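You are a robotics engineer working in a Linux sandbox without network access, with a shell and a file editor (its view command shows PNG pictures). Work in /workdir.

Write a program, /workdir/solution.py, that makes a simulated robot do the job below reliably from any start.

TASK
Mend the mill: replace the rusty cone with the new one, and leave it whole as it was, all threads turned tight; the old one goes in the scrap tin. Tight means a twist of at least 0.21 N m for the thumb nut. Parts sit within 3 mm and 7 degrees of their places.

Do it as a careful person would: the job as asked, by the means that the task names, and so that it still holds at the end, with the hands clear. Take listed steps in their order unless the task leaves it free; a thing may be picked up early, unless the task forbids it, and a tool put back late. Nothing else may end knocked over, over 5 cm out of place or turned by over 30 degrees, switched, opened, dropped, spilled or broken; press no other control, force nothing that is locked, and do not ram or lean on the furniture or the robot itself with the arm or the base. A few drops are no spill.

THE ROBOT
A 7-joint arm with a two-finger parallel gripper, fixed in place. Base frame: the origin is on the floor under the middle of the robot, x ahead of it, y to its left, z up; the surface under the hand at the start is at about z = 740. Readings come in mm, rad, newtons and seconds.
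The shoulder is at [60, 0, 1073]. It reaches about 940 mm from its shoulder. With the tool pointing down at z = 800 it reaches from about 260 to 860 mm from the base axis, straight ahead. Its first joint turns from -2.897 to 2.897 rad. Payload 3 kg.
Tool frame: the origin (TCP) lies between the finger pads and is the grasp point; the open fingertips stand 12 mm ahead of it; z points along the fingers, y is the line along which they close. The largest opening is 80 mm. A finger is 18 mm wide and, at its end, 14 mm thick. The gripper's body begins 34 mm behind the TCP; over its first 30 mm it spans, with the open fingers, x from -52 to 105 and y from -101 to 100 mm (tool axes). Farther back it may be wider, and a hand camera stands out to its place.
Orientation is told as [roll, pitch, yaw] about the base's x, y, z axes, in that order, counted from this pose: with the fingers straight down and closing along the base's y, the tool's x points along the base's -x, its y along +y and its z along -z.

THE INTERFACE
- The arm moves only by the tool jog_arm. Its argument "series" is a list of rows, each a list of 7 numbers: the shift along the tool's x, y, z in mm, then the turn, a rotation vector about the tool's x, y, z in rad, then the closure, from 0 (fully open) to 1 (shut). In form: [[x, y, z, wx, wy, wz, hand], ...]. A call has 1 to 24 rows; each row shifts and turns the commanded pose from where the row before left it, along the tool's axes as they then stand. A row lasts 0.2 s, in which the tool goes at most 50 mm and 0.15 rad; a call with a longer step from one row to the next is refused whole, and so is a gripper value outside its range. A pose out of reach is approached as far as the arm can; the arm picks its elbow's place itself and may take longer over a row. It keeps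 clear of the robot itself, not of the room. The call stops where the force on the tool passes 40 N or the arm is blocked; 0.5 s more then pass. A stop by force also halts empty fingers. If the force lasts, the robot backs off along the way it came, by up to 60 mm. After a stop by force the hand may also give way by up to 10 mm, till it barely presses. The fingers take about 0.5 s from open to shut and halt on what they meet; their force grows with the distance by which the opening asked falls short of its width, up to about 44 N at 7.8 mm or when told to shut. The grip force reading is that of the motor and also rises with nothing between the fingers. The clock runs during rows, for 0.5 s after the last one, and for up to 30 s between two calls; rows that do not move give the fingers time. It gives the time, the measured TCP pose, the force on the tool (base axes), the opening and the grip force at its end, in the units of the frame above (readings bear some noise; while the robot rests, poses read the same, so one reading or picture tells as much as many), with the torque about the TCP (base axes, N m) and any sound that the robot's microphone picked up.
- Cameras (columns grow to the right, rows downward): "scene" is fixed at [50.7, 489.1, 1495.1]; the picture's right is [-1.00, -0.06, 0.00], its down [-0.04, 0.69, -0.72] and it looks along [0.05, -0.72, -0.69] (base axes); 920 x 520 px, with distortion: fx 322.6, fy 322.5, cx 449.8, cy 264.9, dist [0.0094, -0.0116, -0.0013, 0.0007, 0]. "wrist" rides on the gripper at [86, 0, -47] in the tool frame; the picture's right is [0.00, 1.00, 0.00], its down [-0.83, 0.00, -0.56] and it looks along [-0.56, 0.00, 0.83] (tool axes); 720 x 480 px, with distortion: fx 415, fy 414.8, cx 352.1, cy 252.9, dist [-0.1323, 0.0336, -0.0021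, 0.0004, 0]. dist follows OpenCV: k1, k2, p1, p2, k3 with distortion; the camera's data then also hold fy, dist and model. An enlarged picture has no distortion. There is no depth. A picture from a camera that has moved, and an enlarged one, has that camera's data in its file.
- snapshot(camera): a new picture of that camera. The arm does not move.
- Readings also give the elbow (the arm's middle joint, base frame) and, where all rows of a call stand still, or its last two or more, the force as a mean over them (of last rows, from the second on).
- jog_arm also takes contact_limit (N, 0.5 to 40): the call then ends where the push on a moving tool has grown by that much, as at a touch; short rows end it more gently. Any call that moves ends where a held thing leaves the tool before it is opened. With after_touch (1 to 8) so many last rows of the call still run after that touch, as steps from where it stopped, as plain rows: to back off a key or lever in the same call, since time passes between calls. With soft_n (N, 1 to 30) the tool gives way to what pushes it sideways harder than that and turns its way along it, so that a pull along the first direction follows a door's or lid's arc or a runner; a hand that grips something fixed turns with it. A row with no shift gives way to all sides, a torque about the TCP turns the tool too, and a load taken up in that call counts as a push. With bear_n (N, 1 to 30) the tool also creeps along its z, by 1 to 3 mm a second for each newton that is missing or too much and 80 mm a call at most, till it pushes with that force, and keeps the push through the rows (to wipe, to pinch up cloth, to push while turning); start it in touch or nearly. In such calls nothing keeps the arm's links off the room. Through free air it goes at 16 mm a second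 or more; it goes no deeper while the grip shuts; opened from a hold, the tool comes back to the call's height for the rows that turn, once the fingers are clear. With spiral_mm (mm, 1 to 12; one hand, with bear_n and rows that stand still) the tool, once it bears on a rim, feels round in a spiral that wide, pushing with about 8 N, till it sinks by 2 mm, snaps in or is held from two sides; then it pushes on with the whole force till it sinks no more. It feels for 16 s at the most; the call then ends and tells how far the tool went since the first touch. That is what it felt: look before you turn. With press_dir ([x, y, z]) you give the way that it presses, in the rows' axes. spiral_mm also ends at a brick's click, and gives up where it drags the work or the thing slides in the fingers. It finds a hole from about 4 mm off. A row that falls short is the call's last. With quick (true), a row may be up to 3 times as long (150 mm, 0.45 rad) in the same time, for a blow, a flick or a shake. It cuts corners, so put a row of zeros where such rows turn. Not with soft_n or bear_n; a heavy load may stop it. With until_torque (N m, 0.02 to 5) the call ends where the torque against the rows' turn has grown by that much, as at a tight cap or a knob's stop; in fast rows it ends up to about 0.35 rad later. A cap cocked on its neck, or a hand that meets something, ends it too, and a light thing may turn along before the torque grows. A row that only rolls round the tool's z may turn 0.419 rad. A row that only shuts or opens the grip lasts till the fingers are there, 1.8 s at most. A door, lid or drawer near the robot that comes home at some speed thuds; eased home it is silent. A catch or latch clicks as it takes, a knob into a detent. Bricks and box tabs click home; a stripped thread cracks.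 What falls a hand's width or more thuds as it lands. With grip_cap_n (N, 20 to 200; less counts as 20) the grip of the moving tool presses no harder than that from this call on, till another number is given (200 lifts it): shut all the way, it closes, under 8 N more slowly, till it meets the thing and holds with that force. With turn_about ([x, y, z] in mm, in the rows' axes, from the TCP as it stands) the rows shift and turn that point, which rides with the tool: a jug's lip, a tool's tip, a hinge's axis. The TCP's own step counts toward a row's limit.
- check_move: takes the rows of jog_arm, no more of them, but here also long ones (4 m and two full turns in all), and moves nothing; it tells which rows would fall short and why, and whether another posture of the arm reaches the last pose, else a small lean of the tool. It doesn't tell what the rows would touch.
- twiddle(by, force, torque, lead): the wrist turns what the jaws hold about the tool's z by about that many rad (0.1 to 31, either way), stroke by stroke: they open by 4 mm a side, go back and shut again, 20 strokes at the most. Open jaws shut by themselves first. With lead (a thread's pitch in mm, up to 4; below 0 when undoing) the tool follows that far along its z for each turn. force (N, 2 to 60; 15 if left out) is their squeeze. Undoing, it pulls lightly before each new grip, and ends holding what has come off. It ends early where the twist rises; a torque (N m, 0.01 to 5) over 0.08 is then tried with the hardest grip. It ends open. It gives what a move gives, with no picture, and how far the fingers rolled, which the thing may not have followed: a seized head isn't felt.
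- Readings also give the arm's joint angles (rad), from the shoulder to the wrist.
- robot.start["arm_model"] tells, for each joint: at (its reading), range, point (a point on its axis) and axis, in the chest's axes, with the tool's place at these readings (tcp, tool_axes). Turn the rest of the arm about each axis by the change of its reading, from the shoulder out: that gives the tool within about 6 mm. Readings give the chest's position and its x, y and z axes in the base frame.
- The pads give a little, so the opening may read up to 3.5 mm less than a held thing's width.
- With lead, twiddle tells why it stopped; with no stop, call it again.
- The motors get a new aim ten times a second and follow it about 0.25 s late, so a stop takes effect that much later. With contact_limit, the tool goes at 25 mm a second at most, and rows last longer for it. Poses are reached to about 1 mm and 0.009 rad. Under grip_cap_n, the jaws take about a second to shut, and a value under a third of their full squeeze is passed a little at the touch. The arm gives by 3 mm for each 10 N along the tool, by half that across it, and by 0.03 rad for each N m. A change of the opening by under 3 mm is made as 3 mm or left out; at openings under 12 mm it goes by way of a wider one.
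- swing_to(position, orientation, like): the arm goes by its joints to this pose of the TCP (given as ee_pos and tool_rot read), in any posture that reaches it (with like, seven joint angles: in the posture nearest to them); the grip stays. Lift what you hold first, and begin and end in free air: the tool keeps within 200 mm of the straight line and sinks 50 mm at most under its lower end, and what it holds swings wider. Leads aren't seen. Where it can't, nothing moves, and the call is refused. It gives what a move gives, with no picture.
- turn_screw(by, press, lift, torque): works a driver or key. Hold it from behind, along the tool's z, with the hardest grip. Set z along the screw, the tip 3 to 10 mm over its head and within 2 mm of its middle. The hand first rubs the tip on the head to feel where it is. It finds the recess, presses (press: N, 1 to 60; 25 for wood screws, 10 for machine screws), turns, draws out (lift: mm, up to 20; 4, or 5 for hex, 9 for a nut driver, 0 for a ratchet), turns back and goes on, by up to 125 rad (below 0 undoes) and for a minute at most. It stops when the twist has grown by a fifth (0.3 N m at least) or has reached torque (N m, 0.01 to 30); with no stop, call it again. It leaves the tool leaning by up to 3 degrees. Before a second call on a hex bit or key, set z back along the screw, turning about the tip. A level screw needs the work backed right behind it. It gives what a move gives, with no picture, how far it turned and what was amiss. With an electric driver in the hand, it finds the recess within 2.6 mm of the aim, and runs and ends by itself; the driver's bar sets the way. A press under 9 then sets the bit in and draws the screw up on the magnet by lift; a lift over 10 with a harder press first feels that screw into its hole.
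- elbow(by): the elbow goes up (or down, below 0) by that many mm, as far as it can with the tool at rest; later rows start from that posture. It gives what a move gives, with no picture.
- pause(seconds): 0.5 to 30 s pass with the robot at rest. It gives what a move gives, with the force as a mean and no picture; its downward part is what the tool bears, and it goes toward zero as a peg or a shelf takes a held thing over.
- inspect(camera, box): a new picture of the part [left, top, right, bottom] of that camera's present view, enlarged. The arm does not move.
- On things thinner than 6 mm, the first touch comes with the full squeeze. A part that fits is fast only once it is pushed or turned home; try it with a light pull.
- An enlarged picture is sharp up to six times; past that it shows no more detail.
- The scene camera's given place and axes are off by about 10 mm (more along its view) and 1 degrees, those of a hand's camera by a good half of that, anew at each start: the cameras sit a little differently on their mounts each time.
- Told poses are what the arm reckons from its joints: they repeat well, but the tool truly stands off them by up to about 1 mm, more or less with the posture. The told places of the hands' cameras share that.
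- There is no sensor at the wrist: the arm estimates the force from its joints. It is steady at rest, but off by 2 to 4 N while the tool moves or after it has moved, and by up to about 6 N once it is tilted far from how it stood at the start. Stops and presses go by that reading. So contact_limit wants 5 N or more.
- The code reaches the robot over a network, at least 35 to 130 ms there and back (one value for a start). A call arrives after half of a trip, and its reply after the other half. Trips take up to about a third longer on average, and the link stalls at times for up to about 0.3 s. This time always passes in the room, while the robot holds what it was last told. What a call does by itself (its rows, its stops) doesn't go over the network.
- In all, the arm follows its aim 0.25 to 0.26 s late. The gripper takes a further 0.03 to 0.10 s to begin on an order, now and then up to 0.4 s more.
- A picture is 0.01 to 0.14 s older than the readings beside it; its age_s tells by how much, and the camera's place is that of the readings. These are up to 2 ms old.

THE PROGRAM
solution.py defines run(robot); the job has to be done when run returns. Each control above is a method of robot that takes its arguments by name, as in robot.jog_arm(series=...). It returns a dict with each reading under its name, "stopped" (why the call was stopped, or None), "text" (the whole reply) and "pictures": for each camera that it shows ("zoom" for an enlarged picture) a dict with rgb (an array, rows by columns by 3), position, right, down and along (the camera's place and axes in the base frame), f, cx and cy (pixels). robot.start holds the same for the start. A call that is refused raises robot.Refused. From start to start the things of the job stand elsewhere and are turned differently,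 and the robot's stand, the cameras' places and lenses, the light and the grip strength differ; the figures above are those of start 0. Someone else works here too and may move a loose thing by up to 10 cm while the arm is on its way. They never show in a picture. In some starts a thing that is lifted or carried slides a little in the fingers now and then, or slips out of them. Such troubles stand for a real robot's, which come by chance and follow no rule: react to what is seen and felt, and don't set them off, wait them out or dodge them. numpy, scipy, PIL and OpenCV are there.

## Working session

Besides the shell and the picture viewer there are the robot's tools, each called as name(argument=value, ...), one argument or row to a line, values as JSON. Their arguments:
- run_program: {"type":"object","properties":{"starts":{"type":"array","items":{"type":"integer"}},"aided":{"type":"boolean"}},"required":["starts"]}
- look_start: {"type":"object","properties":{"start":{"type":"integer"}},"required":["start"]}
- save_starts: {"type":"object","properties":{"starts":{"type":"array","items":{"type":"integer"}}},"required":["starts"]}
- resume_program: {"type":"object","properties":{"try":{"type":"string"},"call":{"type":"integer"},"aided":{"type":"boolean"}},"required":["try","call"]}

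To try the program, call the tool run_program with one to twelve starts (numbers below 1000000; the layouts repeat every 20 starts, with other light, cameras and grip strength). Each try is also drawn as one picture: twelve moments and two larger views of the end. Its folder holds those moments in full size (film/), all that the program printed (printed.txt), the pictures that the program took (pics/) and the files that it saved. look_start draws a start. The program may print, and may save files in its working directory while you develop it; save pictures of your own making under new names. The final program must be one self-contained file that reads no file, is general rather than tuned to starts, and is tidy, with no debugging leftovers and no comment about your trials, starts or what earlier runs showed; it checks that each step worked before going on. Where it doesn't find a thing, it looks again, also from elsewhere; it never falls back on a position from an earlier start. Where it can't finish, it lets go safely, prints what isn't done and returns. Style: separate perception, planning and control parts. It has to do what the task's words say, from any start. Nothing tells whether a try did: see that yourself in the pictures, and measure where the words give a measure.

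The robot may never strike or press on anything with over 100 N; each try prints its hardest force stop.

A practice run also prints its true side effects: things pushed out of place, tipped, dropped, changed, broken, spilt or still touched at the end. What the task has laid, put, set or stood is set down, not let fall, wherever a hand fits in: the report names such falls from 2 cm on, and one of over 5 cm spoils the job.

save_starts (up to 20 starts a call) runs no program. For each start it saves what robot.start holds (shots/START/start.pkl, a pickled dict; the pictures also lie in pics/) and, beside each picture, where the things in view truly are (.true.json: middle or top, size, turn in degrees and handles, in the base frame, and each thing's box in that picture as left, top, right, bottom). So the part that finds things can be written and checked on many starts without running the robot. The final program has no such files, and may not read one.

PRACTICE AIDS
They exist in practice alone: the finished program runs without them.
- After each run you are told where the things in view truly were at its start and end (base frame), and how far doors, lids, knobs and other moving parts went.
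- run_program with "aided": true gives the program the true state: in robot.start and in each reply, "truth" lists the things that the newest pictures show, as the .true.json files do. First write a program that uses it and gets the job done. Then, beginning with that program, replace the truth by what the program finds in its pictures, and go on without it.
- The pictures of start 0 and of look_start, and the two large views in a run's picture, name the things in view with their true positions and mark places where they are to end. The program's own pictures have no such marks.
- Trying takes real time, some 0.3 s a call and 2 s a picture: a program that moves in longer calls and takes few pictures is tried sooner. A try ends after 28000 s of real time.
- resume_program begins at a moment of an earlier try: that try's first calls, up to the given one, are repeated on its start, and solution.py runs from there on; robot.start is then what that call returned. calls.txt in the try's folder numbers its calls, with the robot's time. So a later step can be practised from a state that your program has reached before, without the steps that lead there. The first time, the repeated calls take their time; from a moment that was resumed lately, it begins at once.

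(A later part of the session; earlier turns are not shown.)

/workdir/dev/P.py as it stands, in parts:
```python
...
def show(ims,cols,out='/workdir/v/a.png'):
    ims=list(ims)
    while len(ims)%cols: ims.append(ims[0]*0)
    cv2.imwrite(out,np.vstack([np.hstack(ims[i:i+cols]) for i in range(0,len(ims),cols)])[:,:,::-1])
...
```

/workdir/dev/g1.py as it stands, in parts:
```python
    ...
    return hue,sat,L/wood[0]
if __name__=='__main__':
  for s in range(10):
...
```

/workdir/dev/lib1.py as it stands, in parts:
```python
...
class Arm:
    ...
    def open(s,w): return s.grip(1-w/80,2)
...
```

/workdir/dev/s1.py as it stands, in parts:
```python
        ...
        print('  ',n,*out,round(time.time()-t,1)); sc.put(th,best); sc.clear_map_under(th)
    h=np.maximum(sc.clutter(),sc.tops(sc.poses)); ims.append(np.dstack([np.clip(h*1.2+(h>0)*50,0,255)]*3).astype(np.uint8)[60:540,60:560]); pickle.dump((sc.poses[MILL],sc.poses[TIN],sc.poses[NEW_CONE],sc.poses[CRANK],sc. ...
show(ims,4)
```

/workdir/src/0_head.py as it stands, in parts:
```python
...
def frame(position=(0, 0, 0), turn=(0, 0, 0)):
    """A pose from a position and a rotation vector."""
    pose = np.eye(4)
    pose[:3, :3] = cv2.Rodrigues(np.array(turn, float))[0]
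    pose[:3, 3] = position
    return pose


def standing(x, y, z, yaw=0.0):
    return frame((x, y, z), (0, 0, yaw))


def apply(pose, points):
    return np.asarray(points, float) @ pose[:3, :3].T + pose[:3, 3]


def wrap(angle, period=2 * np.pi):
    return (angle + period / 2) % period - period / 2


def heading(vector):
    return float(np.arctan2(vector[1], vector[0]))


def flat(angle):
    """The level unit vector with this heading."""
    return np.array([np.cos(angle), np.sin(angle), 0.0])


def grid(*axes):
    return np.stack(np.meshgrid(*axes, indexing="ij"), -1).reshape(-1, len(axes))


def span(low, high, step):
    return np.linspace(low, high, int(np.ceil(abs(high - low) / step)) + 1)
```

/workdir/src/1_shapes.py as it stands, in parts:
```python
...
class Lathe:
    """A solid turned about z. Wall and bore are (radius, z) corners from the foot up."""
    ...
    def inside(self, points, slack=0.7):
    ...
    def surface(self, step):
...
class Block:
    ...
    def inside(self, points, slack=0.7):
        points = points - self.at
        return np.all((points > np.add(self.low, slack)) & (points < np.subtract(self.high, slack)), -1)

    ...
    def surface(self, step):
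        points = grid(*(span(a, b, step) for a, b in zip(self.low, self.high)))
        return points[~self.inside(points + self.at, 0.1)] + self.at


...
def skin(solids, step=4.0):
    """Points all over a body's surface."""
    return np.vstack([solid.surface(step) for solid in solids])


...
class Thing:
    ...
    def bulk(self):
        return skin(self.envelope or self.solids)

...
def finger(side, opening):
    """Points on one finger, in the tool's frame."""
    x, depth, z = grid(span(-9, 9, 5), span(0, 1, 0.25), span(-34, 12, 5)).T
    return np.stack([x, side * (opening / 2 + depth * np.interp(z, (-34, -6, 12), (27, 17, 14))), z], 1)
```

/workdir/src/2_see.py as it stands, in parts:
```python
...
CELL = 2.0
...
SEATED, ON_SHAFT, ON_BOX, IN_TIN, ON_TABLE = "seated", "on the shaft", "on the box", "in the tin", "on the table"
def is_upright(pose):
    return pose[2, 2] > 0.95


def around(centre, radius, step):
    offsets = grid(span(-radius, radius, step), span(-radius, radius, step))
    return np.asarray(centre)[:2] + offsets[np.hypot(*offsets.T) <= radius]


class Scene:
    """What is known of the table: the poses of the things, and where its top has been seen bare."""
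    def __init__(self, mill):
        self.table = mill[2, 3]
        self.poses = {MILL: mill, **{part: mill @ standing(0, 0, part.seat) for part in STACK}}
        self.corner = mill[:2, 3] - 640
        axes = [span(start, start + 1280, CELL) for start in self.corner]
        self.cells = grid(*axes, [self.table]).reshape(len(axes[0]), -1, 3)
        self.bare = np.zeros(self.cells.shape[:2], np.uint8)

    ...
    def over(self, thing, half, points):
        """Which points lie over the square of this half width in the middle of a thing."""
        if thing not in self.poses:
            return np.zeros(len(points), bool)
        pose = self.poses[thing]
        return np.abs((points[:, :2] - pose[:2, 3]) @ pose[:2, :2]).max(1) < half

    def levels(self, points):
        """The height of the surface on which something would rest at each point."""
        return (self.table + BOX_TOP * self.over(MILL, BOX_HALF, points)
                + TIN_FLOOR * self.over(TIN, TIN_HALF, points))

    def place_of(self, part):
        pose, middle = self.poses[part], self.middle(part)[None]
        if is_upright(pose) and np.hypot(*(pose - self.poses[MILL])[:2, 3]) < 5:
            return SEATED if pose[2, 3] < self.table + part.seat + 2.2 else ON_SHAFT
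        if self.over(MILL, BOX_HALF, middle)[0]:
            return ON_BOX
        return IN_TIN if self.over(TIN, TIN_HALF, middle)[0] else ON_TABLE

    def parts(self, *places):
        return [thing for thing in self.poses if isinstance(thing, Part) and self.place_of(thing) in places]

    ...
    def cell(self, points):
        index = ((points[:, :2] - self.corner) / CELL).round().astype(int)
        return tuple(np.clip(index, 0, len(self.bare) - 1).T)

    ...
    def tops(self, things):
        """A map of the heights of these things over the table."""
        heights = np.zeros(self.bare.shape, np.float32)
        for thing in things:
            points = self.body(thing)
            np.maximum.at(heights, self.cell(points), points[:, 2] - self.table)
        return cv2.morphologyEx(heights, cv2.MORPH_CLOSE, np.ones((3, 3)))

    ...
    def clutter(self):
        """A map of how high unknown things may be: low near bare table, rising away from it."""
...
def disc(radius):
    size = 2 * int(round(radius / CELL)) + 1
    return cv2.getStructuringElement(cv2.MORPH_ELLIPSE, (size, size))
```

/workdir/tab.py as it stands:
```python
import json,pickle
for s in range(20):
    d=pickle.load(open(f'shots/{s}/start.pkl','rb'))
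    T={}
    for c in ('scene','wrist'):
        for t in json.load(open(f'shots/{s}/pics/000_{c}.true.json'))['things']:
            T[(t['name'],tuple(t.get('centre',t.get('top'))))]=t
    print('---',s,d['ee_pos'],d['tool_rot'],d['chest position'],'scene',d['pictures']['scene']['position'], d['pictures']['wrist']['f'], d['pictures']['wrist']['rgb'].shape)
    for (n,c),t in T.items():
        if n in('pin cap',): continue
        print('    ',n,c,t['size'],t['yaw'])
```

```bash
cd /workdir; cat > src/3_plan.py <<'E'
# ======================================================================================
# Planning
# ======================================================================================
# A stance of the hand is (x, y, z, yaw, lean, roll): the middle of its pads and how it is turned.
# A grip is the pose of a held part in the tool's frame.

SHOULDER = np.array([60.0, 0.0, 1073.0])
UPPER_ARM, FOREARM, FOREARM_KINK, WRIST_OFFSET, WRIST_BACK = 326.6, 392.8, 0.21, 88.0, 207.0
MID_TWIST = 0.785              # yaw against the arm's heading in the middle of the last joint's range
CAMERA, SIGHT = np.array([86.0, 0.0, -47.0]), np.array([-0.49, 0.0, 0.872])
POINTING_DOWN = frame(turn=(0, np.pi, 0))
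TURNS = span(-np.pi, np.pi, np.pi / 12)[1:]
LEANS = np.radians([-30, -20, -10, 0, 15, 30, 42, 50, 58])
DEEPEST = SHAFT_TOP - 99       # with the pads any lower, the camera's strut lands on the shaft ...
DODGE = 0.1                    # ... unless the hand rolls this far aside
BALL = Lathe(((35, -50), (58, -20), (58, 20))).surface(14)


def tool_pose(stance):
    x, y, z, yaw, lean, roll = stance
    return (standing(x, y, z, yaw) @ frame(turn=(roll, 0, 0)) @ frame(turn=(0, lean + np.pi, 0))
            @ frame((0, 0, -PAD_AHEAD)))


def wound(yaw, position):
    """The same yaw, counted as the wrist has to wind to it."""
    middle = heading(position[:3] - SHOULDER) + MID_TWIST
    return middle + wrap(yaw - middle)


def stance_of(tool):
    pads = apply(tool, (0, 0, PAD_AHEAD))
    yaw, roll, lean = Rotation.from_matrix((tool @ POINTING_DOWN)[:3, :3]).as_euler("ZXY")
    return np.array([*pads, wound(yaw, pads), lean, roll])


def stance_at(pads, yaw, lean, roll=0.0):
    return np.array([*pads, wound(yaw, pads), lean, roll])


def raised(stance, by):
    return stance + [0, 0, by, 0, 0, 0]


def between(start, goal, step, turn):
    """Evenly spaced stances after the start, up to the goal."""
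    count = max(1, np.linalg.norm((goal - start)[:3]) / step, np.linalg.norm((goal - start)[3:]) / turn)
    return np.linspace(start, goal, int(np.ceil(count)) + 1)[1:]


def turning(start, goal):
    return 0.3 * np.linalg.norm((goal - start)[3:])


def posture(stance):
    """The hand's root, the wrist, the elbow and the forearm's axis when the elbow is up."""
    tool = tool_pose(stance)
    along = tool[:3, 2]
    root = tool[:3, 3] - WRIST_BACK * along
    axis = flat(heading(root - SHOULDER))
    for _ in range(4):
        offset = axis - (axis @ along) * along
        wrist = root - WRIST_OFFSET * offset / np.linalg.norm(offset)
        line = wrist - SHOULDER
        out, reach = flat(heading(line)), np.linalg.norm(line)
        cosine = (reach ** 2 + FOREARM ** 2 - UPPER_ARM ** 2) / (2 * reach * FOREARM)
        pitch = np.arcsin(line[2] / reach) - np.arccos(min(cosine, 1))
        axis = out * np.cos(pitch - FOREARM_KINK) + UP * np.sin(pitch - FOREARM_KINK)
    return root, wrist, wrist - FOREARM * (out * np.cos(pitch) + UP * np.sin(pitch)), axis


def strain(stance):
    """A cost that grows as the arm nears its limits, and is infinite past them."""
    root, wrist, _, axis = posture(stance)
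    x, y, z = tool_pose(stance)[:3, :3].T
    reach, bend = np.linalg.norm(wrist - SHOULDER), np.arccos(axis @ z)
    twist = abs(wrap(np.arctan2((wrist - root) @ y, (wrist - root) @ x) - MID_TWIST))
    shares = [(value - easy) / (limit - easy) for value, easy, limit in
              ((reach, 630, 708), (reach, 360, 270), (bend, 0.7, 0.2), (twist, 2.3, 2.8))]
    return np.inf if max(shares) > 1 else 2 * np.sum(np.maximum(shares, 0) ** 2)


def hand_points(opening):
    return np.vstack([skin(HAND, 8), finger(-1, round(opening)), finger(1, round(opening))])


def arm_points(stance, points):
    """Points of the arm's end in the room; `points` are those that ride with the tool."""
    root, wrist, elbow, _ = posture(stance)
    balls = [BALL + centre for centre in (root, wrist, *np.linspace(wrist, elbow, 7)[1:4])]
    return np.vstack([apply(tool_pose(stance), points), *balls])


def lowest(pose, points):
    return apply(pose, points)[:, 2].min()


def cheapest(options, extra):
    """The (cost, option) of least cost, to which extra(option) is added as seldom as will do."""
    best = np.inf, None
    for cost, option in sorted(options, key=lambda entry: entry[0]):
        if cost >= best[0]:
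            break
        cost += extra(option)
        if cost < best[0]:
            best = cost, option
    return best


class Room:
    """The free space over the table: for some margins, a map of the heights to stay over."""
    MARGINS = ((15, 12, 0), (8, 5, 1), (3, 0, 3))      # beside, above, and the cost of having no more

    def __init__(self, scene, without=()):
        self.cell = scene.cell
        heights = np.maximum(scene.clutter(), scene.tops(set(scene.poses) - set(without)))
        self.floors = [scene.table + cv2.dilate(heights + above * (heights > 0), disc(beside))
                       for beside, above, _ in self.MARGINS]

    def shortfall(self, points):
        """How far these points have to rise to be well clear."""
        return max(0.0, (self.floors[0][self.cell(points)] - points[:, 2]).max())

    def cramp(self, points):
        cells = self.cell(points)
        for floor, (_, _, cost) in zip(self.floors, self.MARGINS):
            if np.all(floor[cells] <= points[:, 2] + 0.5):
                return cost
        return np.inf


class Planner:
    """Chooses stances and paths. Those that the arm has failed at are shunned from then on."""

    def __init__(self, scene):
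        self.scene = scene
        self.failed = []

    def cost(self, stance, points, room):
        cost = strain(stance)
        if cost < np.inf:
            cost += room.cramp(arm_points(stance, points))
        return cost + sum(4 for other in self.failed
                          if np.linalg.norm((stance - other) * [1, 1, 0.2, 150, 150, 0]) < 60)

    def hover(self, stance, points):
        """The stance over this one from which the hand is free to travel."""
        return raised(stance, max(25.0, Room(self.scene).shortfall(arm_points(stance, points))))

    def route(self, start, goal, points, level):
        """The corners of a clear path, or None. With `level` the hand keeps to its lean on the way."""
        room = Room(self.scene)
        middle = (start + goal) / 2
        inward = np.array([*flat(heading(middle[:3] - SHOULDER)), 0, 0, 0])
        options = [(0.0, [])]
        for back in (0, 100, 200):
            for lean in (None,) if level else (None, 0.0):
                vias = [np.array([*(middle - back * inward)[:3], end[3], end[4] if lean is None else lean, 0])
                        for end in (start, goal)]
                options.append((1 + back / 100, vias))

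        def lifted(vias):
            corners = [start, *vias, goal]
            path = np.vstack([between(a, b, 10, 0.06) for a, b in zip(corners, corners[1:])])
            needs = [(stance[2], room.shortfall(arm_points(stance, points))) for stance in path]
            height = max((z + need for z, need in needs if need > 0.5), default=0)
            return [raised(corner, max(0, height - corner[2])) for corner in corners] + [goal]

        def worst_strain(vias):
            corners = lifted(vias)
            return 0.5 * max(strain(s) for a, b in zip(corners, corners[1:]) for s in between(a, b, 40, 0.15))

        _, vias = cheapest(options, worst_strain)
        return None if vias is None else lifted(vias)

    def vantage(self, target, distance, current, points, wish=None):
        """A stance from which the camera has a free view of a point, turned about as wished."""
        room = Room(self.scene)
        wish = current if wish is None else wish
        sight = CAMERA + span(0, distance - 90, 10)[:, None] * SIGHT
        options = []
        for turn, lean, farther in grid(TURNS, sorted({0.0, LEAN / 2, LEAN, wish[4]}), (0, 30, 70, 130)):
            tool = tool_pose((0, 0, 0, wish[3] + turn, lean, 0))
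            stance = stance_at(target - apply(tool, CAMERA + (distance + farther) * SIGHT), wish[3] + turn, lean)
            options.append((3 * turning(wish, stance) + farther / 100, stance))
        return cheapest(options, lambda stance: self.cost(stance, np.vstack([points, sight]), room))[1]

    # ---- taking a part

    def takings(self, part, pose, for_mill):
        """Ways to take a part that lies at a pose, as (cost, (stance, opening))."""
        on_shaft = self.scene.is_on_shaft(pose)
        level = self.scene.levels(part.middle(pose)[None])[0]
        if on_shaft or for_mill:
            (x, z, width), leans = part.hold, (part.lean,)
        else:
            (x, z, width), leans = part.handle, LEANS[1:-2] if is_upright(pose) else LEANS
        pads = apply(pose, (x, 0, z))
        roll = DODGE if on_shaft and pads[2] < self.scene.table + DEEPEST else 0.0
        if abs(pose[2, 2]) < 0.9:
            yaws = [(heading(pose[:, 2]) + turn, 0) for turn in (0, np.pi)]
        elif part is CRANK and x == 0:
            yaws = [(heading(pose[:, 0]) + turn + skew, turn / 2 + abs(skew))
                    for turn in (0, np.pi) for skew in (-0.2, -0.1, 0, 0.1, 0.2)]
        else:
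            yaws = [(heading(pose[:, 0]) + turn, 0) for turn in TURNS]
        for lean in leans:
            tips = lowest(tool_pose((*pads, 0, lean, 0)), finger(1, width))
            rise = max(0.0, level + 1.5 - tips)
            for yaw, cost in yaws:
                stance = stance_at(pads + rise * UP, yaw, lean, roll)
                for spare in (18, 9):
                    yield cost + rise / 5 + (18 - spare) / 9, (stance, min(width + spare, 79))

    def taking(self, part, for_mill, current, pose=None):
        """The best (stance, opening) for taking a part, or None; for_mill asks for the grip that seats it."""
        scene = self.scene
        pose = scene.poses[part] if pose is None else pose
        on_shaft = scene.is_on_shaft(pose)
        room = Room(scene, [part, MILL, *scene.parts(SEATED, ON_SHAFT)] if on_shaft else [part])

        def extra(option):
            stance, opening = option
            cost = self.cost(stance, hand_points(opening), room)
            if cost == np.inf or on_shaft:
                return cost
            grip = np.linalg.inv(tool_pose(stance)) @ pose
            if for_mill:
                seating = stance_of(scene.seat(part) @ np.linalg.inv(grip))
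                return cost + min(strain(seating), np.inf if part is CRANK else 1.5)
            if any(solid.inside(apply(grip, part.bulk), -2).any() for solid in HAND):
                return np.inf
            return cost + min(setting[0] for setting in settings(part, grip))

        options = [(cost + turning(current, option[0]), option)
                   for cost, option in self.takings(part, pose, for_mill)]
        return cheapest(options, extra)[1]

    # ---- putting a part down

    def free_spots(self, part):
        """Spots on the table that have room for a part, with their costs."""
        scene = self.scene
        mill = scene.poses[MILL][:2, 3]
        spots = around(mill, 520, 20)
        free = (scene.clutter() == 0) & (scene.tops(scene.poses) == 0)
        gaps = CELL * cv2.distanceTransform(free.astype(np.uint8), cv2.DIST_L2, 5)[scene.cell(spots)]
        gaps -= np.ptp(part.bulk[:, 0]) / 2
        costs = np.hypot(*(spots - mill).T) / 150 + np.maximum(60 - gaps, 0) / 15
        costs += np.maximum(np.hypot(*(spots - SHOULDER[:2]).T) - np.hypot(*(mill - SHOULDER[:2])), 0) / 40
        for thing, berth in ((MILL, 160), (TIN, 130), (NEW_CONE, 135)):
            if thing in scene.poses:
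                costs += np.maximum(berth - np.hypot(*(spots - scene.middle(thing)[:2]).T), 0) / 10
        return [(cost, np.array([*spot, scene.table])) for cost, spot in zip(costs[gaps > 15], spots[gaps > 15])]

    def putting(self, part, grip, place, current, regrip=False):
        """The best stance for setting a held part down on the table or in the tin, or None.

        With `regrip`, the grip that seats the part has to be possible there afterwards."""
        scene = self.scene
        room = Room(scene)
        points = np.vstack([hand_points(min(part.hold[2] + 10, 79)), apply(grip, part.bulk)])
        ways = sorted(settings(part, grip), key=lambda setting: setting[0])
        if place == IN_TIN:
            spots = [(np.hypot(*offset) / 10, apply(scene.poses[TIN], (*offset, TIN_FLOOR)))
                     for offset in grid((-8, 0, 8), (-8, 0, 8))]
        else:
            spots, ways = self.free_spots(part), ways[:1]
        options = []
        for (tilt_cost, lean, offset), turn in ((way, turn) for way in ways for turn in TURNS):
            yaw = current[3] + turn
            shift = apply(standing(0, 0, 0, yaw), offset)
            for cost, spot in spots:
                stance = stance_at(spot + shift, yaw, lean)
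                options.append((cost + tilt_cost + 0.3 * abs(stance[3] - current[3]), stance))

        def extra(stance):
            cost = self.cost(stance, points, room)
            pose = tool_pose(stance) @ grip
            if cost < np.inf and regrip and is_upright(pose) and self.taking(part, True, stance, pose) is None:
                return np.inf
            return cost

        return cheapest(options, extra)[1]

    def seating(self, part, grip, current):
        """The best stance in which a held part would be on its seat, or None."""
        scene = self.scene
        room = Room(scene, [MILL, *scene.parts(SEATED, ON_SHAFT)])
        options = []
        for turn in TURNS if part.period == 0 else (0.0,):
            stance = stance_of(scene.seat(part) @ frame(turn=(0, 0, turn)) @ np.linalg.inv(grip))
            options.append((turning(current, stance) + (turn != 0), stance))
        return cheapest(options, lambda stance: self.cost(stance, hand_points(part.hold[2] + 18), room))[1]


def settings(part, grip):
    """Ways to set a held part down, as (cost, lean, where the pads are from the spot at yaw 0).

    The cost counts how far the part is from upright and how far it has yet to sink."""
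    righting = wrap(np.arctan2(grip[0, 2], -grip[2, 2]))
    for lean in (*LEANS, np.clip(righting, LEANS[0], LEANS[-1])):
        tool = tool_pose((0, 0, 0, 0, lean, 0))
        pose = tool @ grip
        foot = lowest(pose, part.bulk)
        gap = max(0.0, foot - lowest(tool, hand_points(part.hold[2])) + 1)
        if gap < 14:
            yield 3 * np.arccos(min(pose[2, 2], 1)) + gap / 12, lean, np.array([*-part.middle(pose)[:2], gap - foot])
E
python3 - <<'E'
s=open('/workdir/src/2_see.py').read()
s=s.replace('''        self.poses = {MILL: mill, **{part: mill @ standing(0, 0, part.seat) for part in STACK}}
''','''        self.poses = {MILL: mill}
        self.crank_turn = 0.0
        self.poses.update({part: self.seat(part) for part in STACK})
''')
s=s.replace('''    def place_of(self, part):
        pose, middle = self.poses[part], self.middle(part)[None]
        if is_upright(pose) and np.hypot(*(pose - self.poses[MILL])[:2, 3]) < 5:
''','''    def seat(self, part):
        """The pose that a part has on the whole mill."""
        return self.poses[MILL] @ standing(0, 0, part.seat, self.crank_turn if part is CRANK else 0)

    def is_on_shaft(self, pose):
        return is_upright(pose) and np.hypot(*(pose - self.poses[MILL])[:2, 3]) < 5

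    def place_of(self, part):
        pose, middle = self.poses[part], self.middle(part)[None]
        if self.is_on_shaft(pose):
''')
open('/workdir/src/2_see.py','w').write(s)
E
cd dev; cat > p1.py <<'E'
from P import *
import pickle
def load(s):
    m,t,c,k,bare,mount=pickle.load(open(f'sc{s}.pkl','rb')); sc=Scene(m); sc.bare=bare.copy(); sc.poses[TIN]=t; sc.poses[NEW_CONE]=c
    sc.crank_turn=heading(k[:,0])-heading(m[:,0]); sc.poses[CRANK]=sc.seat(CRANK); return sc
def pic(sc):
    h=np.maximum(sc.clutter(),sc.tops(sc.poses)); return np.dstack([np.clip(h*1.2+(h>0)*50,0,255)]*3).astype(np.uint8)[80:480,100:540]
if __name__=='__main__':
  ims=[]
  for s in map(int,sys.argv[1:]):
    sc=load(s); pl=Planner(sc); cur=stance_at((560,200,1050),0.5,0); t0=time.time(); out=[]
    def go(g,pts,level=False):
        global cur
        r=pl.route(cur,g,pts,level)
        if r is None: out.append('NOROUTE')
        elif len(r)>3: out.append('via')
        cur=g
    def move(part,place):
        fm=place==SEATED; o=pl.taking(part,fm,cur); re=False
        if o is None and fm: o=pl.taking(part,False,cur); re=True; place=ON_TABLE
        if o is None: out.append(part.name+' NO TAKE'); return False
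        st,op=o; pts=hand_points(op); v=pl.vantage(sc.middle(part),190,cur,pts,st)
        if v is None: out.append('NOVANT')
        else: go(v,pts)
        go(pl.hover(st,pts),pts); grip=np.linalg.inv(tool_pose(st))@sc.poses.pop(part)
        pts=np.vstack([hand_points(part.hold[2]),apply(grip,part.bulk)]); globals()['cur']=pl.hover(st,pts)
        p=pl.seating(part,grip,cur) if place==SEATED else pl.putting(part,grip,place,cur,re)
        if p is None: out.append(part.name+' NO PUT'); return False
        go(pl.hover(p,pts),pts,True); sc.poses[part]=tool_pose(p)@grip
        az=lambda q:q[3]-heading(q[:3]-SHOULDER)
        out.append('%s[%.1f/%.1f s%.1f>%.1f/%.1f s%.1f]'%(part.name[:4]+('*' if re else ''),az(st),st[4],strain(st),az(p),p[4],strain(p))); return move(part,SEATED) if re else True
    ok=all(move(p,ON_TABLE) for p in STACK[:0:-1]) and move(OLD_CONE,IN_TIN); ims.append(pic(sc))
    ok=ok and all(move(p,SEATED) for p in (NEW_CONE,*STACK[1:]))
    print(s,ok,round(time.time()-t0),' '.join(out))
  show(ims,4)
E
python3 p1.py 0 1
```

```text
0 True 11 thum[0.2/0.0 s0.0>-0.2/0.0 s0.1] cran[-1.7/0.0 s0.4>-1.4/0.0 s0.2] hopp[-1.7/0.7 s0.0>-1.6/0.7 s0.0] feed[-1.7/0.7 s0.0>-1.7/0.7 s0.0] hous[-1.4/0.7 s0.0>-1.0/0.7 s0.0] grin[-1.4/0.7 s0.0>-1.1/0.7 s0.0] rust[-1.4/0.7 s0.0>-2.2/0.5 s1.0] new [-2.3/0.7 s0.1>-0.9/0.7 s0.5] grin[-1.1/0.7 s0.0>-1.4/0.7 s0.0] hous[-1.0/0.7 s0.0>-1.4/0.7 s0.0] feed[-1.7/0.7 s0.0>-1.7/0.7 s0.0] hopp[-1.6/0.7 s0.0>-1.7/0.7 s0.0] cran[-1.4/0.0 s0.2>-1.7/-0.0 s0.4] thum[-1.5/0.0 s0.1>-1.1/-0.0 s0.0]
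1 False 7 thum[0.2/0.0 s0.0>0.5/0.0 s0.2] cran[-1.7/0.0 s0.3>-1.5/0.0 s0.1] hopp[-1.1/0.7 s0.0>-1.3/0.7 s0.0] feed[-1.1/0.7 s0.0>-1.6/0.7 s0.0] hous[-1.7/0.7 s0.0>-1.4/0.7 s0.0] grin[-1.7/0.7 s0.0>-2.2/0.7 s0.1] rust[-1.9/0.7 s0.0>-2.3/0.7 s0.3] new cone NO TAKE
```

```bash
cd /workdir/dev; python3 - <<'E'
from p1 import *
import re
for s in (0,2,4):
  for l in open(f'../runs/022_start{s}/printed.txt'):
    v=np.array(re.findall(r'-?\d+\.?\d*(?:e[-+]\d+)?',l),float)
    if len(v)!=13: continue
    T=frame(v[:3]); T[:3,:3]=Rotation.from_euler('xyz',v[3:6]).as_matrix(); T=T@POINTING_DOWN; st=stance_of(T)
    root,wrist,elbow,axis=posture(st); x,y,z=T[:3,:3].T
    print(np.array([st[3]-heading(st[:3]-SHOULDER),st[4],np.linalg.norm(wrist-SHOULDER),np.arccos(axis@z),v[11],-np.arctan2((wrist-root)@y,(wrist-root)@x),-v[12],v[8],strain(st)]))
E
python3 p1.py 1 2 3 4 5 6 7 8 9 | cut -c1-420
```

```text
[ -1.52  -0.   585.6    1.18   1.19   1.52  -1.61   0.45   0.  ]
[ -1.41   0.73 618.4    1.43   1.34   1.    -1.11   0.46   0.  ]
[  0.     0.   520.74   1.11   1.11   0.    -0.02   0.59   0.  ]
[  1.53   0.   585.01   1.18   1.19  -1.53   1.39   0.67   0.  ]
[  1.41   0.73 618.35   1.43   1.58  -1.     0.89   0.56   0.  ]
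[  2.85   0.73 449.94   0.21   0.09  -0.92   1.69   0.45   1.95]
[ -1.51  -0.   622.81   1.24   1.25   1.51  -1.42  -0.39   0.  ]
[ -1.42   0.73 654.8    1.49   1.56   1.06  -1.    -0.27   0.2 ]
[  0.    -0.   556.79   1.14   1.14  -0.01   0.03  -0.23   0.  ]
[  1.52   0.   624.09   1.24   1.24  -1.52   1.54  -0.11   0.  ]
[  1.42   0.73 654.66   1.48   1.44  -1.06   1.11  -0.19   0.2 ]
[  2.86   0.74 481.9    0.22   0.12  -1.     1.7   -0.29   1.87]
[ -1.53  -0.   559.91   1.15   1.15   1.53  -1.6    0.5    0.  ]
[ -1.4    0.73 593.79   1.41   1.32   0.96  -1.06   0.46   0.  ]
[ -0.    -0.   494.42   1.09   1.09   0.     0.02   0.58   0.  ]
[  1.53  -0.   558.99   1.15   1.15  -1.53   1.45   0.61   0.  ]
[  1.4    0.74 593.22   1.4    1.54  -0.96   0.85   0.58   0.  ]
[  2.85   0.74 426.29   0.2    0.06  -0.86   1.63   0.4     inf]
1 False 9 thum[0.2/0.0 s0.0>0.5/0.0 s0.2] cran[-1.7/0.0 s0.3>-1.5/0.0 s0.1] hopp[-1.1/0.7 s0.0>-1.3/0.7 s0.0] feed[-1.1/0.7 s0.0>-1.6/0.7 s0.0] hous[-1.7/0.7 s0.0>-1.4/0.7 s0.0] grin[-1.7/0.7 s0.0>-2.2/0.7 s0.1] rust[-1.9/0.7 s0.0>-2.3/0.7 s0.3] new cone NO TAKE
2 True 12 thum[0.0/0.0 s0.0>-0.5/0.0 s0.2] cran[-1.9/0.0 s0.9>-1.5/0.0 s1.1] hopp[-1.5/0.7 s0.0>-1.5/0.7 s0.0] feed[-1.5/0.7 s0.0>-1.9/0.7 s0.0] hous[-1.5/0.7 s0.0>-1.8/0.7 s0.0] grin[-1.5/0.7 s0.0>-1.2/0.7 s0.0] rust[-1.5/0.7 s0.0>-2.0/0.5 s0.5] new [-1.5/0.7 s0.0>-1.8/0.7 s0.0] grin[-1.5/0.7 s0.0>-1.8/0.7 s0.0] hous[-2.1/0.7 s0.0>-1.8/0.7 s0.0] feed[-2.2/0.7 s0.0>-1.8/0.7 s0.0] hopp[-1.7/0.7 s0.0>-1.8/0.7 s0.0] cra
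3 True 11 thum[0.3/0.0 s0.0>0.6/0.0 s0.3] cran[-1.6/0.0 s0.0>-1.6/0.0 s0.3] hopp[-1.0/0.7 s0.0>-1.2/0.7 s0.0] feed[-1.0/0.7 s0.0>-1.4/0.7 s0.0] hous[-1.5/0.7 s0.0>-1.2/0.7 s0.0] grin[-1.5/0.7 s0.0>-1.1/0.7 s0.0] rust[-1.5/0.7 s0.0>-2.1/0.7 s0.1] new [-2.2/0.7 s0.0>-1.0/0.7 s0.0] grin[-0.8/0.7 s0.0>-1.3/0.7 s0.0] hous[-0.9/0.7 s0.0>-1.3/0.7 s0.0] feed[-1.4/0.7 s0.0>-1.0/0.7 s0.0] hopp[-1.2/0.7 s0.0>-1.0/0.7 s0.0] cran
4 True 11 thum[0.3/0.0 s0.0>0.6/0.0 s0.3] cran[-1.6/0.0 s0.0>-1.6/0.0 s0.3] hopp[-1.0/0.7 s0.0>-1.2/0.7 s0.0] feed[-1.0/0.7 s0.0>-1.4/0.7 s0.0] hous[-1.5/0.7 s0.0>-1.2/0.7 s0.0] grin[-1.5/0.7 s0.0>-1.1/0.7 s0.0] rust[-1.5/0.7 s0.0>-2.1/0.7 s0.1] NOROUTE new [3.7/0.7 s0.8>2.1/0.7 s0.0] grin[2.3/0.7 s0.2>1.9/0.7 s0.0] hous[2.0/0.7 s0.0>1.6/0.7 s0.0] NOROUTE NOROUTE feed[3.8/0.7 s0.2>2.1/0.7 s0.0] hopp[2.0/0.7 s0.0>2.1/
5 False 6 thum[0.2/0.0 s0.0>-0.2/0.0 s0.1] cran[-1.7/0.0 s0.4>-1.3/0.0 s0.3] hopp[-1.7/0.7 s0.0>-1.6/0.7 s0.0] feed[-1.7/0.7 s0.0>-1.7/0.7 s0.0] hous[-1.4/0.7 s0.0>-1.1/0.7 s0.0] grin[-1.4/0.7 s0.0>-1.9/0.7 s0.0] rusty cone NO PUT
6 True 12 thum[0.0/0.0 s0.0>-1.0/0.0 s0.0] cran[-1.9/0.0 s1.0>-1.5/0.0 s0.2] hopp[-1.8/0.7 s0.0>-1.8/0.7 s0.0] feed[-1.8/0.7 s0.0>-1.8/0.7 s0.0] hous[-1.5/0.7 s0.0>-1.3/0.7 s0.0] grin[-1.5/0.7 s0.0>-2.1/0.7 s0.0] rust[-1.8/0.7 s0.0>-2.2/0.5 s1.6] new [-2.3/0.7 s0.1>-2.1/0.7 s0.0] grin[-2.1/0.7 s0.0>-1.5/0.7 s0.0] hous[-1.3/0.7 s0.0>-1.5/0.7 s0.0] feed[-1.8/0.7 s0.0>-1.8/0.7 s0.0] hopp[-1.8/0.7 s0.0>-1.8/0.7 s0.0] cra
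7 True 12 thum[0.3/0.0 s0.0>0.3/0.0 s0.1] cran[-1.6/0.0 s0.0>-1.6/0.0 s0.1] hopp[-1.5/0.7 s0.0>-1.4/0.7 s0.0] feed[-1.5/0.7 s0.0>-1.5/0.7 s0.0] hous[-1.2/0.7 s0.1>-0.9/0.7 s0.0] grin[-1.5/0.7 s0.0>-1.7/0.7 s0.0] rust[-1.5/0.7 s0.0>-2.2/0.5 s0.2] new [-1.7/0.7 s0.0>-2.0/0.7 s0.0] grin[-1.7/0.7 s0.0>-1.5/0.7 s0.0] hous[-1.2/0.7 s0.0>-1.5/0.7 s0.0] feed[-1.5/0.7 s0.0>-1.5/0.7 s0.0] hopp[-1.4/0.7 s0.0>-1.5/0.7 s0.0] cran
8 True 14 thum[0.2/0.0 s0.0>-0.2/0.0 s0.1] cran[-1.7/0.0 s0.4>-1.5/0.0 s0.1] hopp[-1.1/0.7 s0.0>-1.3/0.7 s0.0] feed[-1.1/0.7 s0.0>-1.6/0.7 s0.0] hous[-1.7/0.7 s0.0>-1.4/0.7 s0.0] grin[-1.7/0.7 s0.0>-1.2/0.7 s0.0] rust[-1.7/0.7 s0.0>-2.2/0.7 s0.5] new [-0.7/0.7 s0.8>-0.9/0.7 s0.5] grin[-1.0/0.7 s0.0>-1.4/0.7 s0.0] hous[-1.2/0.7 s0.0>-1.4/0.7 s0.0] feed[-1.6/0.7 s0.0>-1.1/0.7 s0.0] hopp[-1.3/0.7 s0.0>-1.1/0.7 s0.0] cra
9 True 14 thum[0.2/0.0 s0.0>-0.9/0.0 s0.3] cran[-1.7/0.0 s0.4>-1.5/0.0 s0.1] hopp[-1.1/0.7 s0.0>-1.3/0.7 s0.0] feed[-1.1/0.7 s0.0>-1.6/0.7 s0.0] hous[-1.7/0.7 s0.0>-1.4/0.7 s0.0] grin[-1.7/0.7 s0.0>-1.8/0.7 s0.1] rust[-1.7/0.7 s0.0>-2.0/0.7 s0.3] new [0.6/0.7 s0.5>1.7/0.7 s0.0] grin[0.8/0.7 s0.0>0.9/0.7 s0.3] hous[1.5/0.7 s0.0>1.2/0.7 s0.0] feed[-1.6/0.7 s0.0>-1.1/0.7 s0.0] hopp[-1.3/0.7 s0.0>-1.1/0.7 s0.0] cran[-1.5
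```

View /workdir/v/a.png

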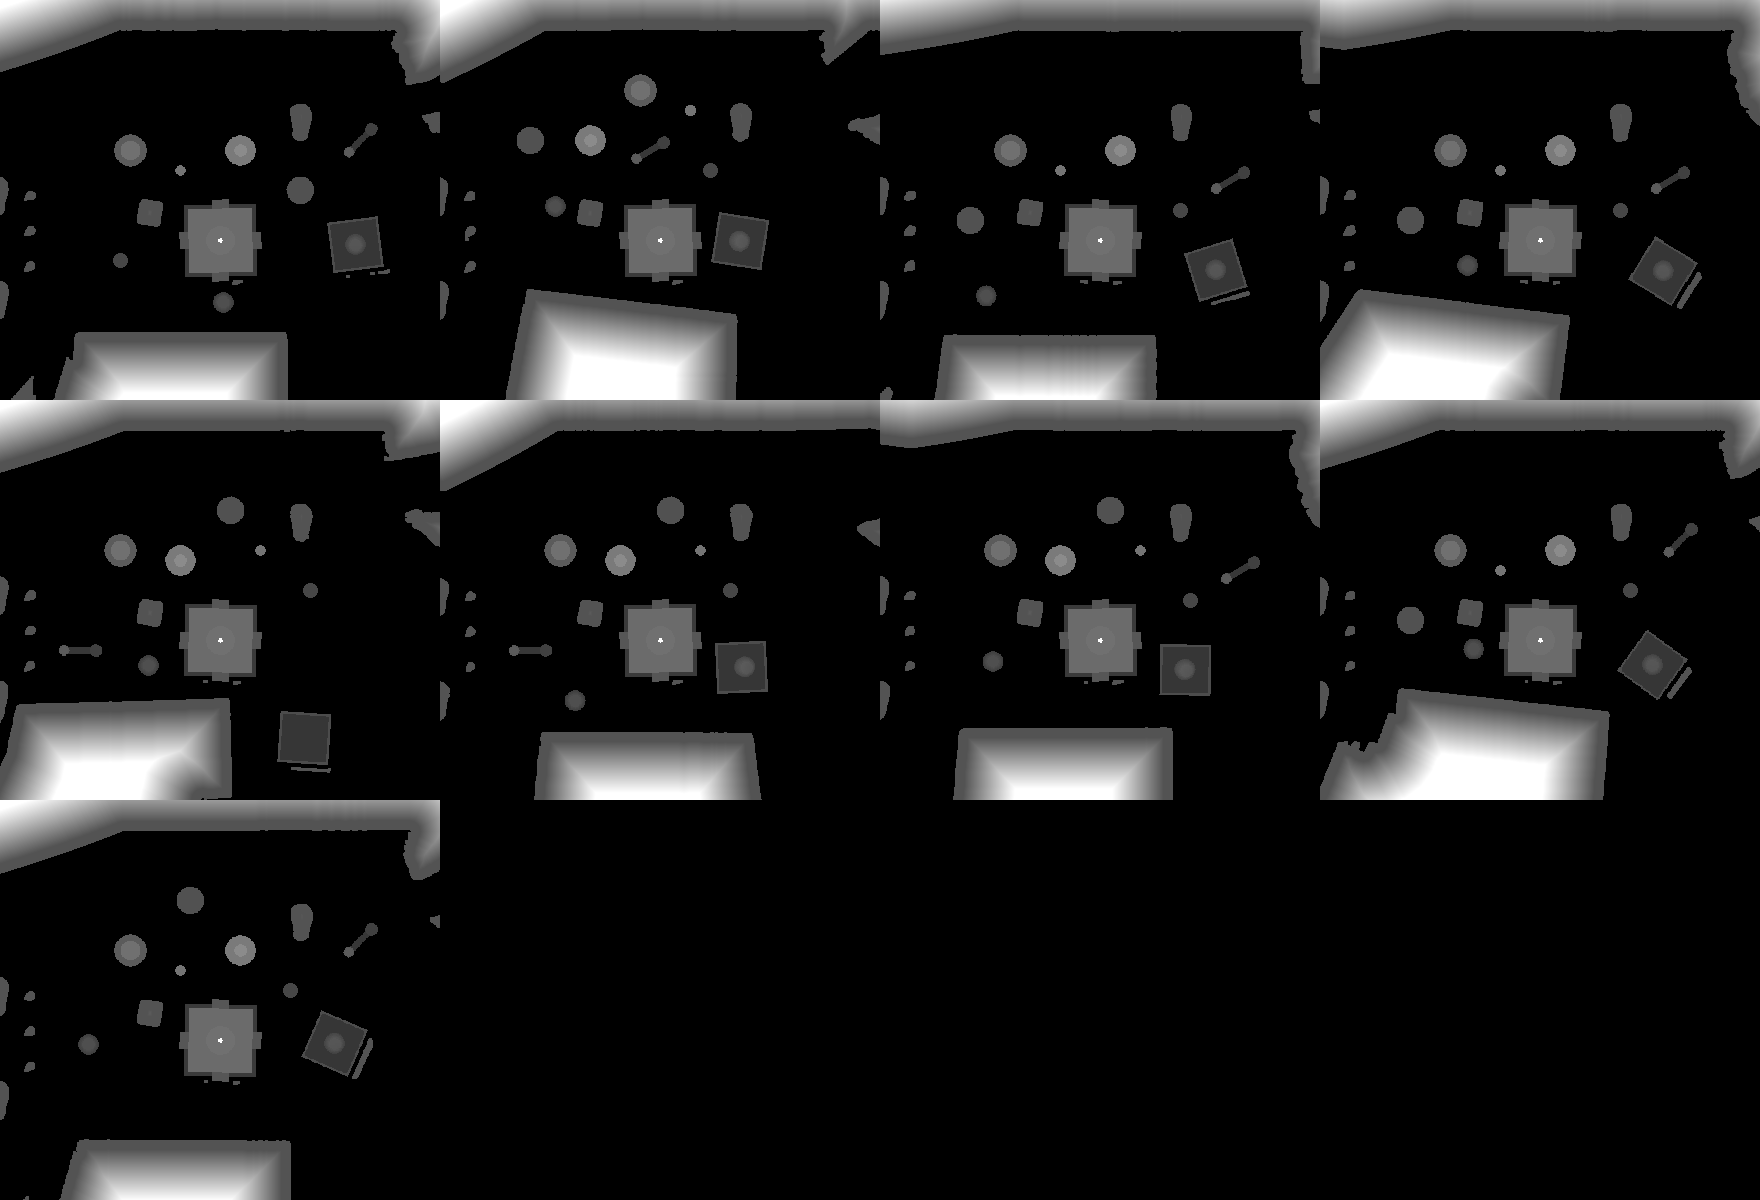

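```bash
cd /workdir; python3 - <<'E'
s=open('src/3_plan.py').read()
s=s.replace("LEANS = np.radians([-30, -20, -10, 0, 15, 30, 42, 50, 58])","LEANS = np.radians([-30, -20, -10, 0, 7, 15, 30, 42, 50, 58])")
s=s.replace("BALL = Lathe(((35, -50), (58, -20), (58, 20))).surface(14)","BALL = Lathe(((26, -44), (50, -15), (50, 15))).surface(12)")
s=s.replace('''    shares = [(value - easy) / (limit - easy) for value, easy, limit in
              ((reach, 630, 708), (reach, 360, 270), (bend, 0.7, 0.2), (twist, 2.3, 2.8))]
''','''    yaw = stance[3] - heading(stance[:3] - SHOULDER)
    shares = [(value - easy) / (limit - easy) for value, easy, limit in
              ((reach, 630, 712), (reach, 360, 270), (bend, 0.7, 0.15), (twist, 2.3, 2.8),
               (yaw, -1.9, -2.3), (yaw, 2.9, 3.5))]
''')
s=s.replace('''            for lean in (None,) if level else (None, 0.0):
                vias = [np.array([*(middle - back * inward)[:3], end[3], end[4] if lean is None else lean, 0])
                        for end in (start, goal)]
                options.append((1 + back / 100, vias))
''','''            spot = middle - back * flat(heading(middle - SHOULDER))
            easy = heading(spot - SHOULDER) + MID_TWIST + np.array([-2.3, 2.3])
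            for lean in (1,) if level else (1, 0):
                vias = [np.array([*spot, np.clip(end[3], *easy), lean * end[4], 0]) for end in (start, goal)]
                options.append((1 + back / 100, vias))
''')
s=s.replace('''        middle = (start + goal) / 2
        inward = np.array([*flat(heading(middle[:3] - SHOULDER)), 0, 0, 0])
''','''        middle = (start + goal)[:3] / 2
''')
open('src/3_plan.py','w').write(s)
E
cd dev; python3 - <<'E'
from p1 import *
sc=load(5); pl=Planner(sc); print(sc.poses[TIN][:3,3],sc.poses[MILL][:3,3])
for p in STACK: sc.poses.pop(p)
grip=np.linalg.inv(tool_pose((0,0,16,0,LEAN,0))); room=Room(sc); pts=np.vstack([hand_points(50),apply(grip,OLD_CONE.bulk)])
for c,lean,off in settings(OLD_CONE,grip):
    o=[]
    for yaw in np.arange(-2,3.9,0.4):
        st=stance_at(sc.poses[TIN][:3,3]+[0,0,4]+apply(standing(0,0,0,yaw),off),yaw,lean); r,w,e,ax=posture(st)
        o.append('%.1f:%.0f/%.1f/%s'%(st[3]-heading(st[:3]-SHOULDER),np.linalg.norm(w-SHOULDER),np.arccos(ax@tool_pose(st)[:3,2]),room.cramp(arm_points(st,pts))))
    print(round(c,1),round(lean,2),off,*o[:2],*o[-6:])
E
python3 p1.py 1 4 5 | sed 's/.*rust/rust/' | cut -c1-330; python3 ../tab.py | grep -E "tin|cone|housing" | sed 's/\[.*//' | paste - - - | tr -s ' \t' ' '
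```

```text
[856.12 392.78 739.91] [660.84 224.99 739.91]
3.8 -0.52 [-3.71 -0.   23.87] 3.8:899/1.7/3 -2.1:865/1.6/3 1.1:774/1.1/3 1.5:812/1.3/3 1.9:854/1.5/3 2.3:890/1.7/3 2.7:915/1.8/3 3.1:924/1.8/3
3.2 -0.35 [-3.44 -0.   25.08] 3.8:867/1.6/3 -2.1:844/1.5/3 1.1:781/1.1/3 1.5:808/1.3/3 1.9:836/1.4/3 2.3:861/1.5/3 2.7:878/1.6/3 3.1:884/1.6/3
2.7 -0.17 [-3.07 -0.   25.53] 3.8:836/1.4/3 -2.1:824/1.3/3 1.1:791/1.2/3 1.5:805/1.2/3 1.9:820/1.3/3 2.3:833/1.4/3 2.7:842/1.4/3 3.1:845/1.4/3
2.2 0.0 [-2.61 -0.   25.21] 3.8:807/1.2/3 -2.1:806/1.2/3 1.1:804/1.2/3 1.5:805/1.2/3 1.9:806/1.2/3 2.3:807/1.2/3 2.7:808/1.2/3 3.1:808/1.2/3
1.8 0.12 [-2.24 -0.   24.52] 3.8:789/1.1/3 -2.1:796/1.2/3 1.1:815/1.3/3 1.5:806/1.3/3 1.9:798/1.2/3 2.3:791/1.1/3 2.7:786/1.1/3 3.1:784/1.1/3
1.4 0.26 [-1.77 -0.   23.29] 3.8:771/1.0/3 -2.1:785/1.1/3 1.1:829/1.4/3 1.5:809/1.3/3 1.9:790/1.2/3 2.3:774/1.0/3 2.7:764/1.0/3 3.1:761/0.9/3
0.6 0.52 [-0.81 -0.   19.79] 3.8:745/0.8/inf -2.1:771/1.0/inf 1.1:858/1.5/3 1.5:818/1.3/3 1.9:781/1.1/3 2.3:751/0.9/3 2.7:733/0.7/inf 3.1:728/0.6/3
0.0 0.73 [ 0. -0. 16.] 3.8:732/0.7/inf -2.1:765/1.0/inf 1.1:883/1.7/inf 1.5:829/1.4/inf 1.9:778/1.1/3 2.3:740/0.8/inf 2.7:720/0.5/inf 3.1:715/0.2/inf
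0.4 0.87 [ 0.54 -0.   18.61] 3.8:727/0.7/inf -2.1:763/1.0/inf 1.1:899/1.7/inf 1.5:837/1.5/3 1.9:778/1.1/inf 2.3:735/0.8/inf 2.7:723/0.4/inf 3.1:714/0.0/inf
1.0 1.01 [ 1.07 -0.   22.31] 3.8:723/0.6/inf -2.1:762/1.1/inf 1.1:915/1.8/inf 1.5:845/1.5/inf 1.9:779/1.2/inf 2.3:731/0.8/inf 2.7:727/0.4/inf 3.1:765/0.2/inf
0.0 0.73 [-0. -0. 16.] 3.8:732/0.7/inf -2.1:765/1.0/inf 1.1:883/1.7/inf 1.5:829/1.4/inf 1.9:778/1.1/3 2.3:740/0.8/inf 2.7:720/0.5/inf 3.1:715/0.2/inf
rust[-1.1/0.7 s0.0>-2.0/0.5 s0.8] new cone NO TAKE
rust[-1.5/0.7 s0.0>-1.8/0.7 s0.6] new cone NO TAKE
rust[-1.7/0.7 s0.0>3.2/0.7 s5.0] new cone NO TAKETraceback (most recent call last):
  File "/workdir/dev/../tab.py", line 3, in <module>
    d=pickle.load(open(f'shots/{s}/start.pkl','rb'))
                  ~~~~^^^^^^^^^^^^^^^^^^^^^^^^^^^^^
FileNotFoundError: [Errno 2] No such file or directory: 'shots/0/start.pkl'
```

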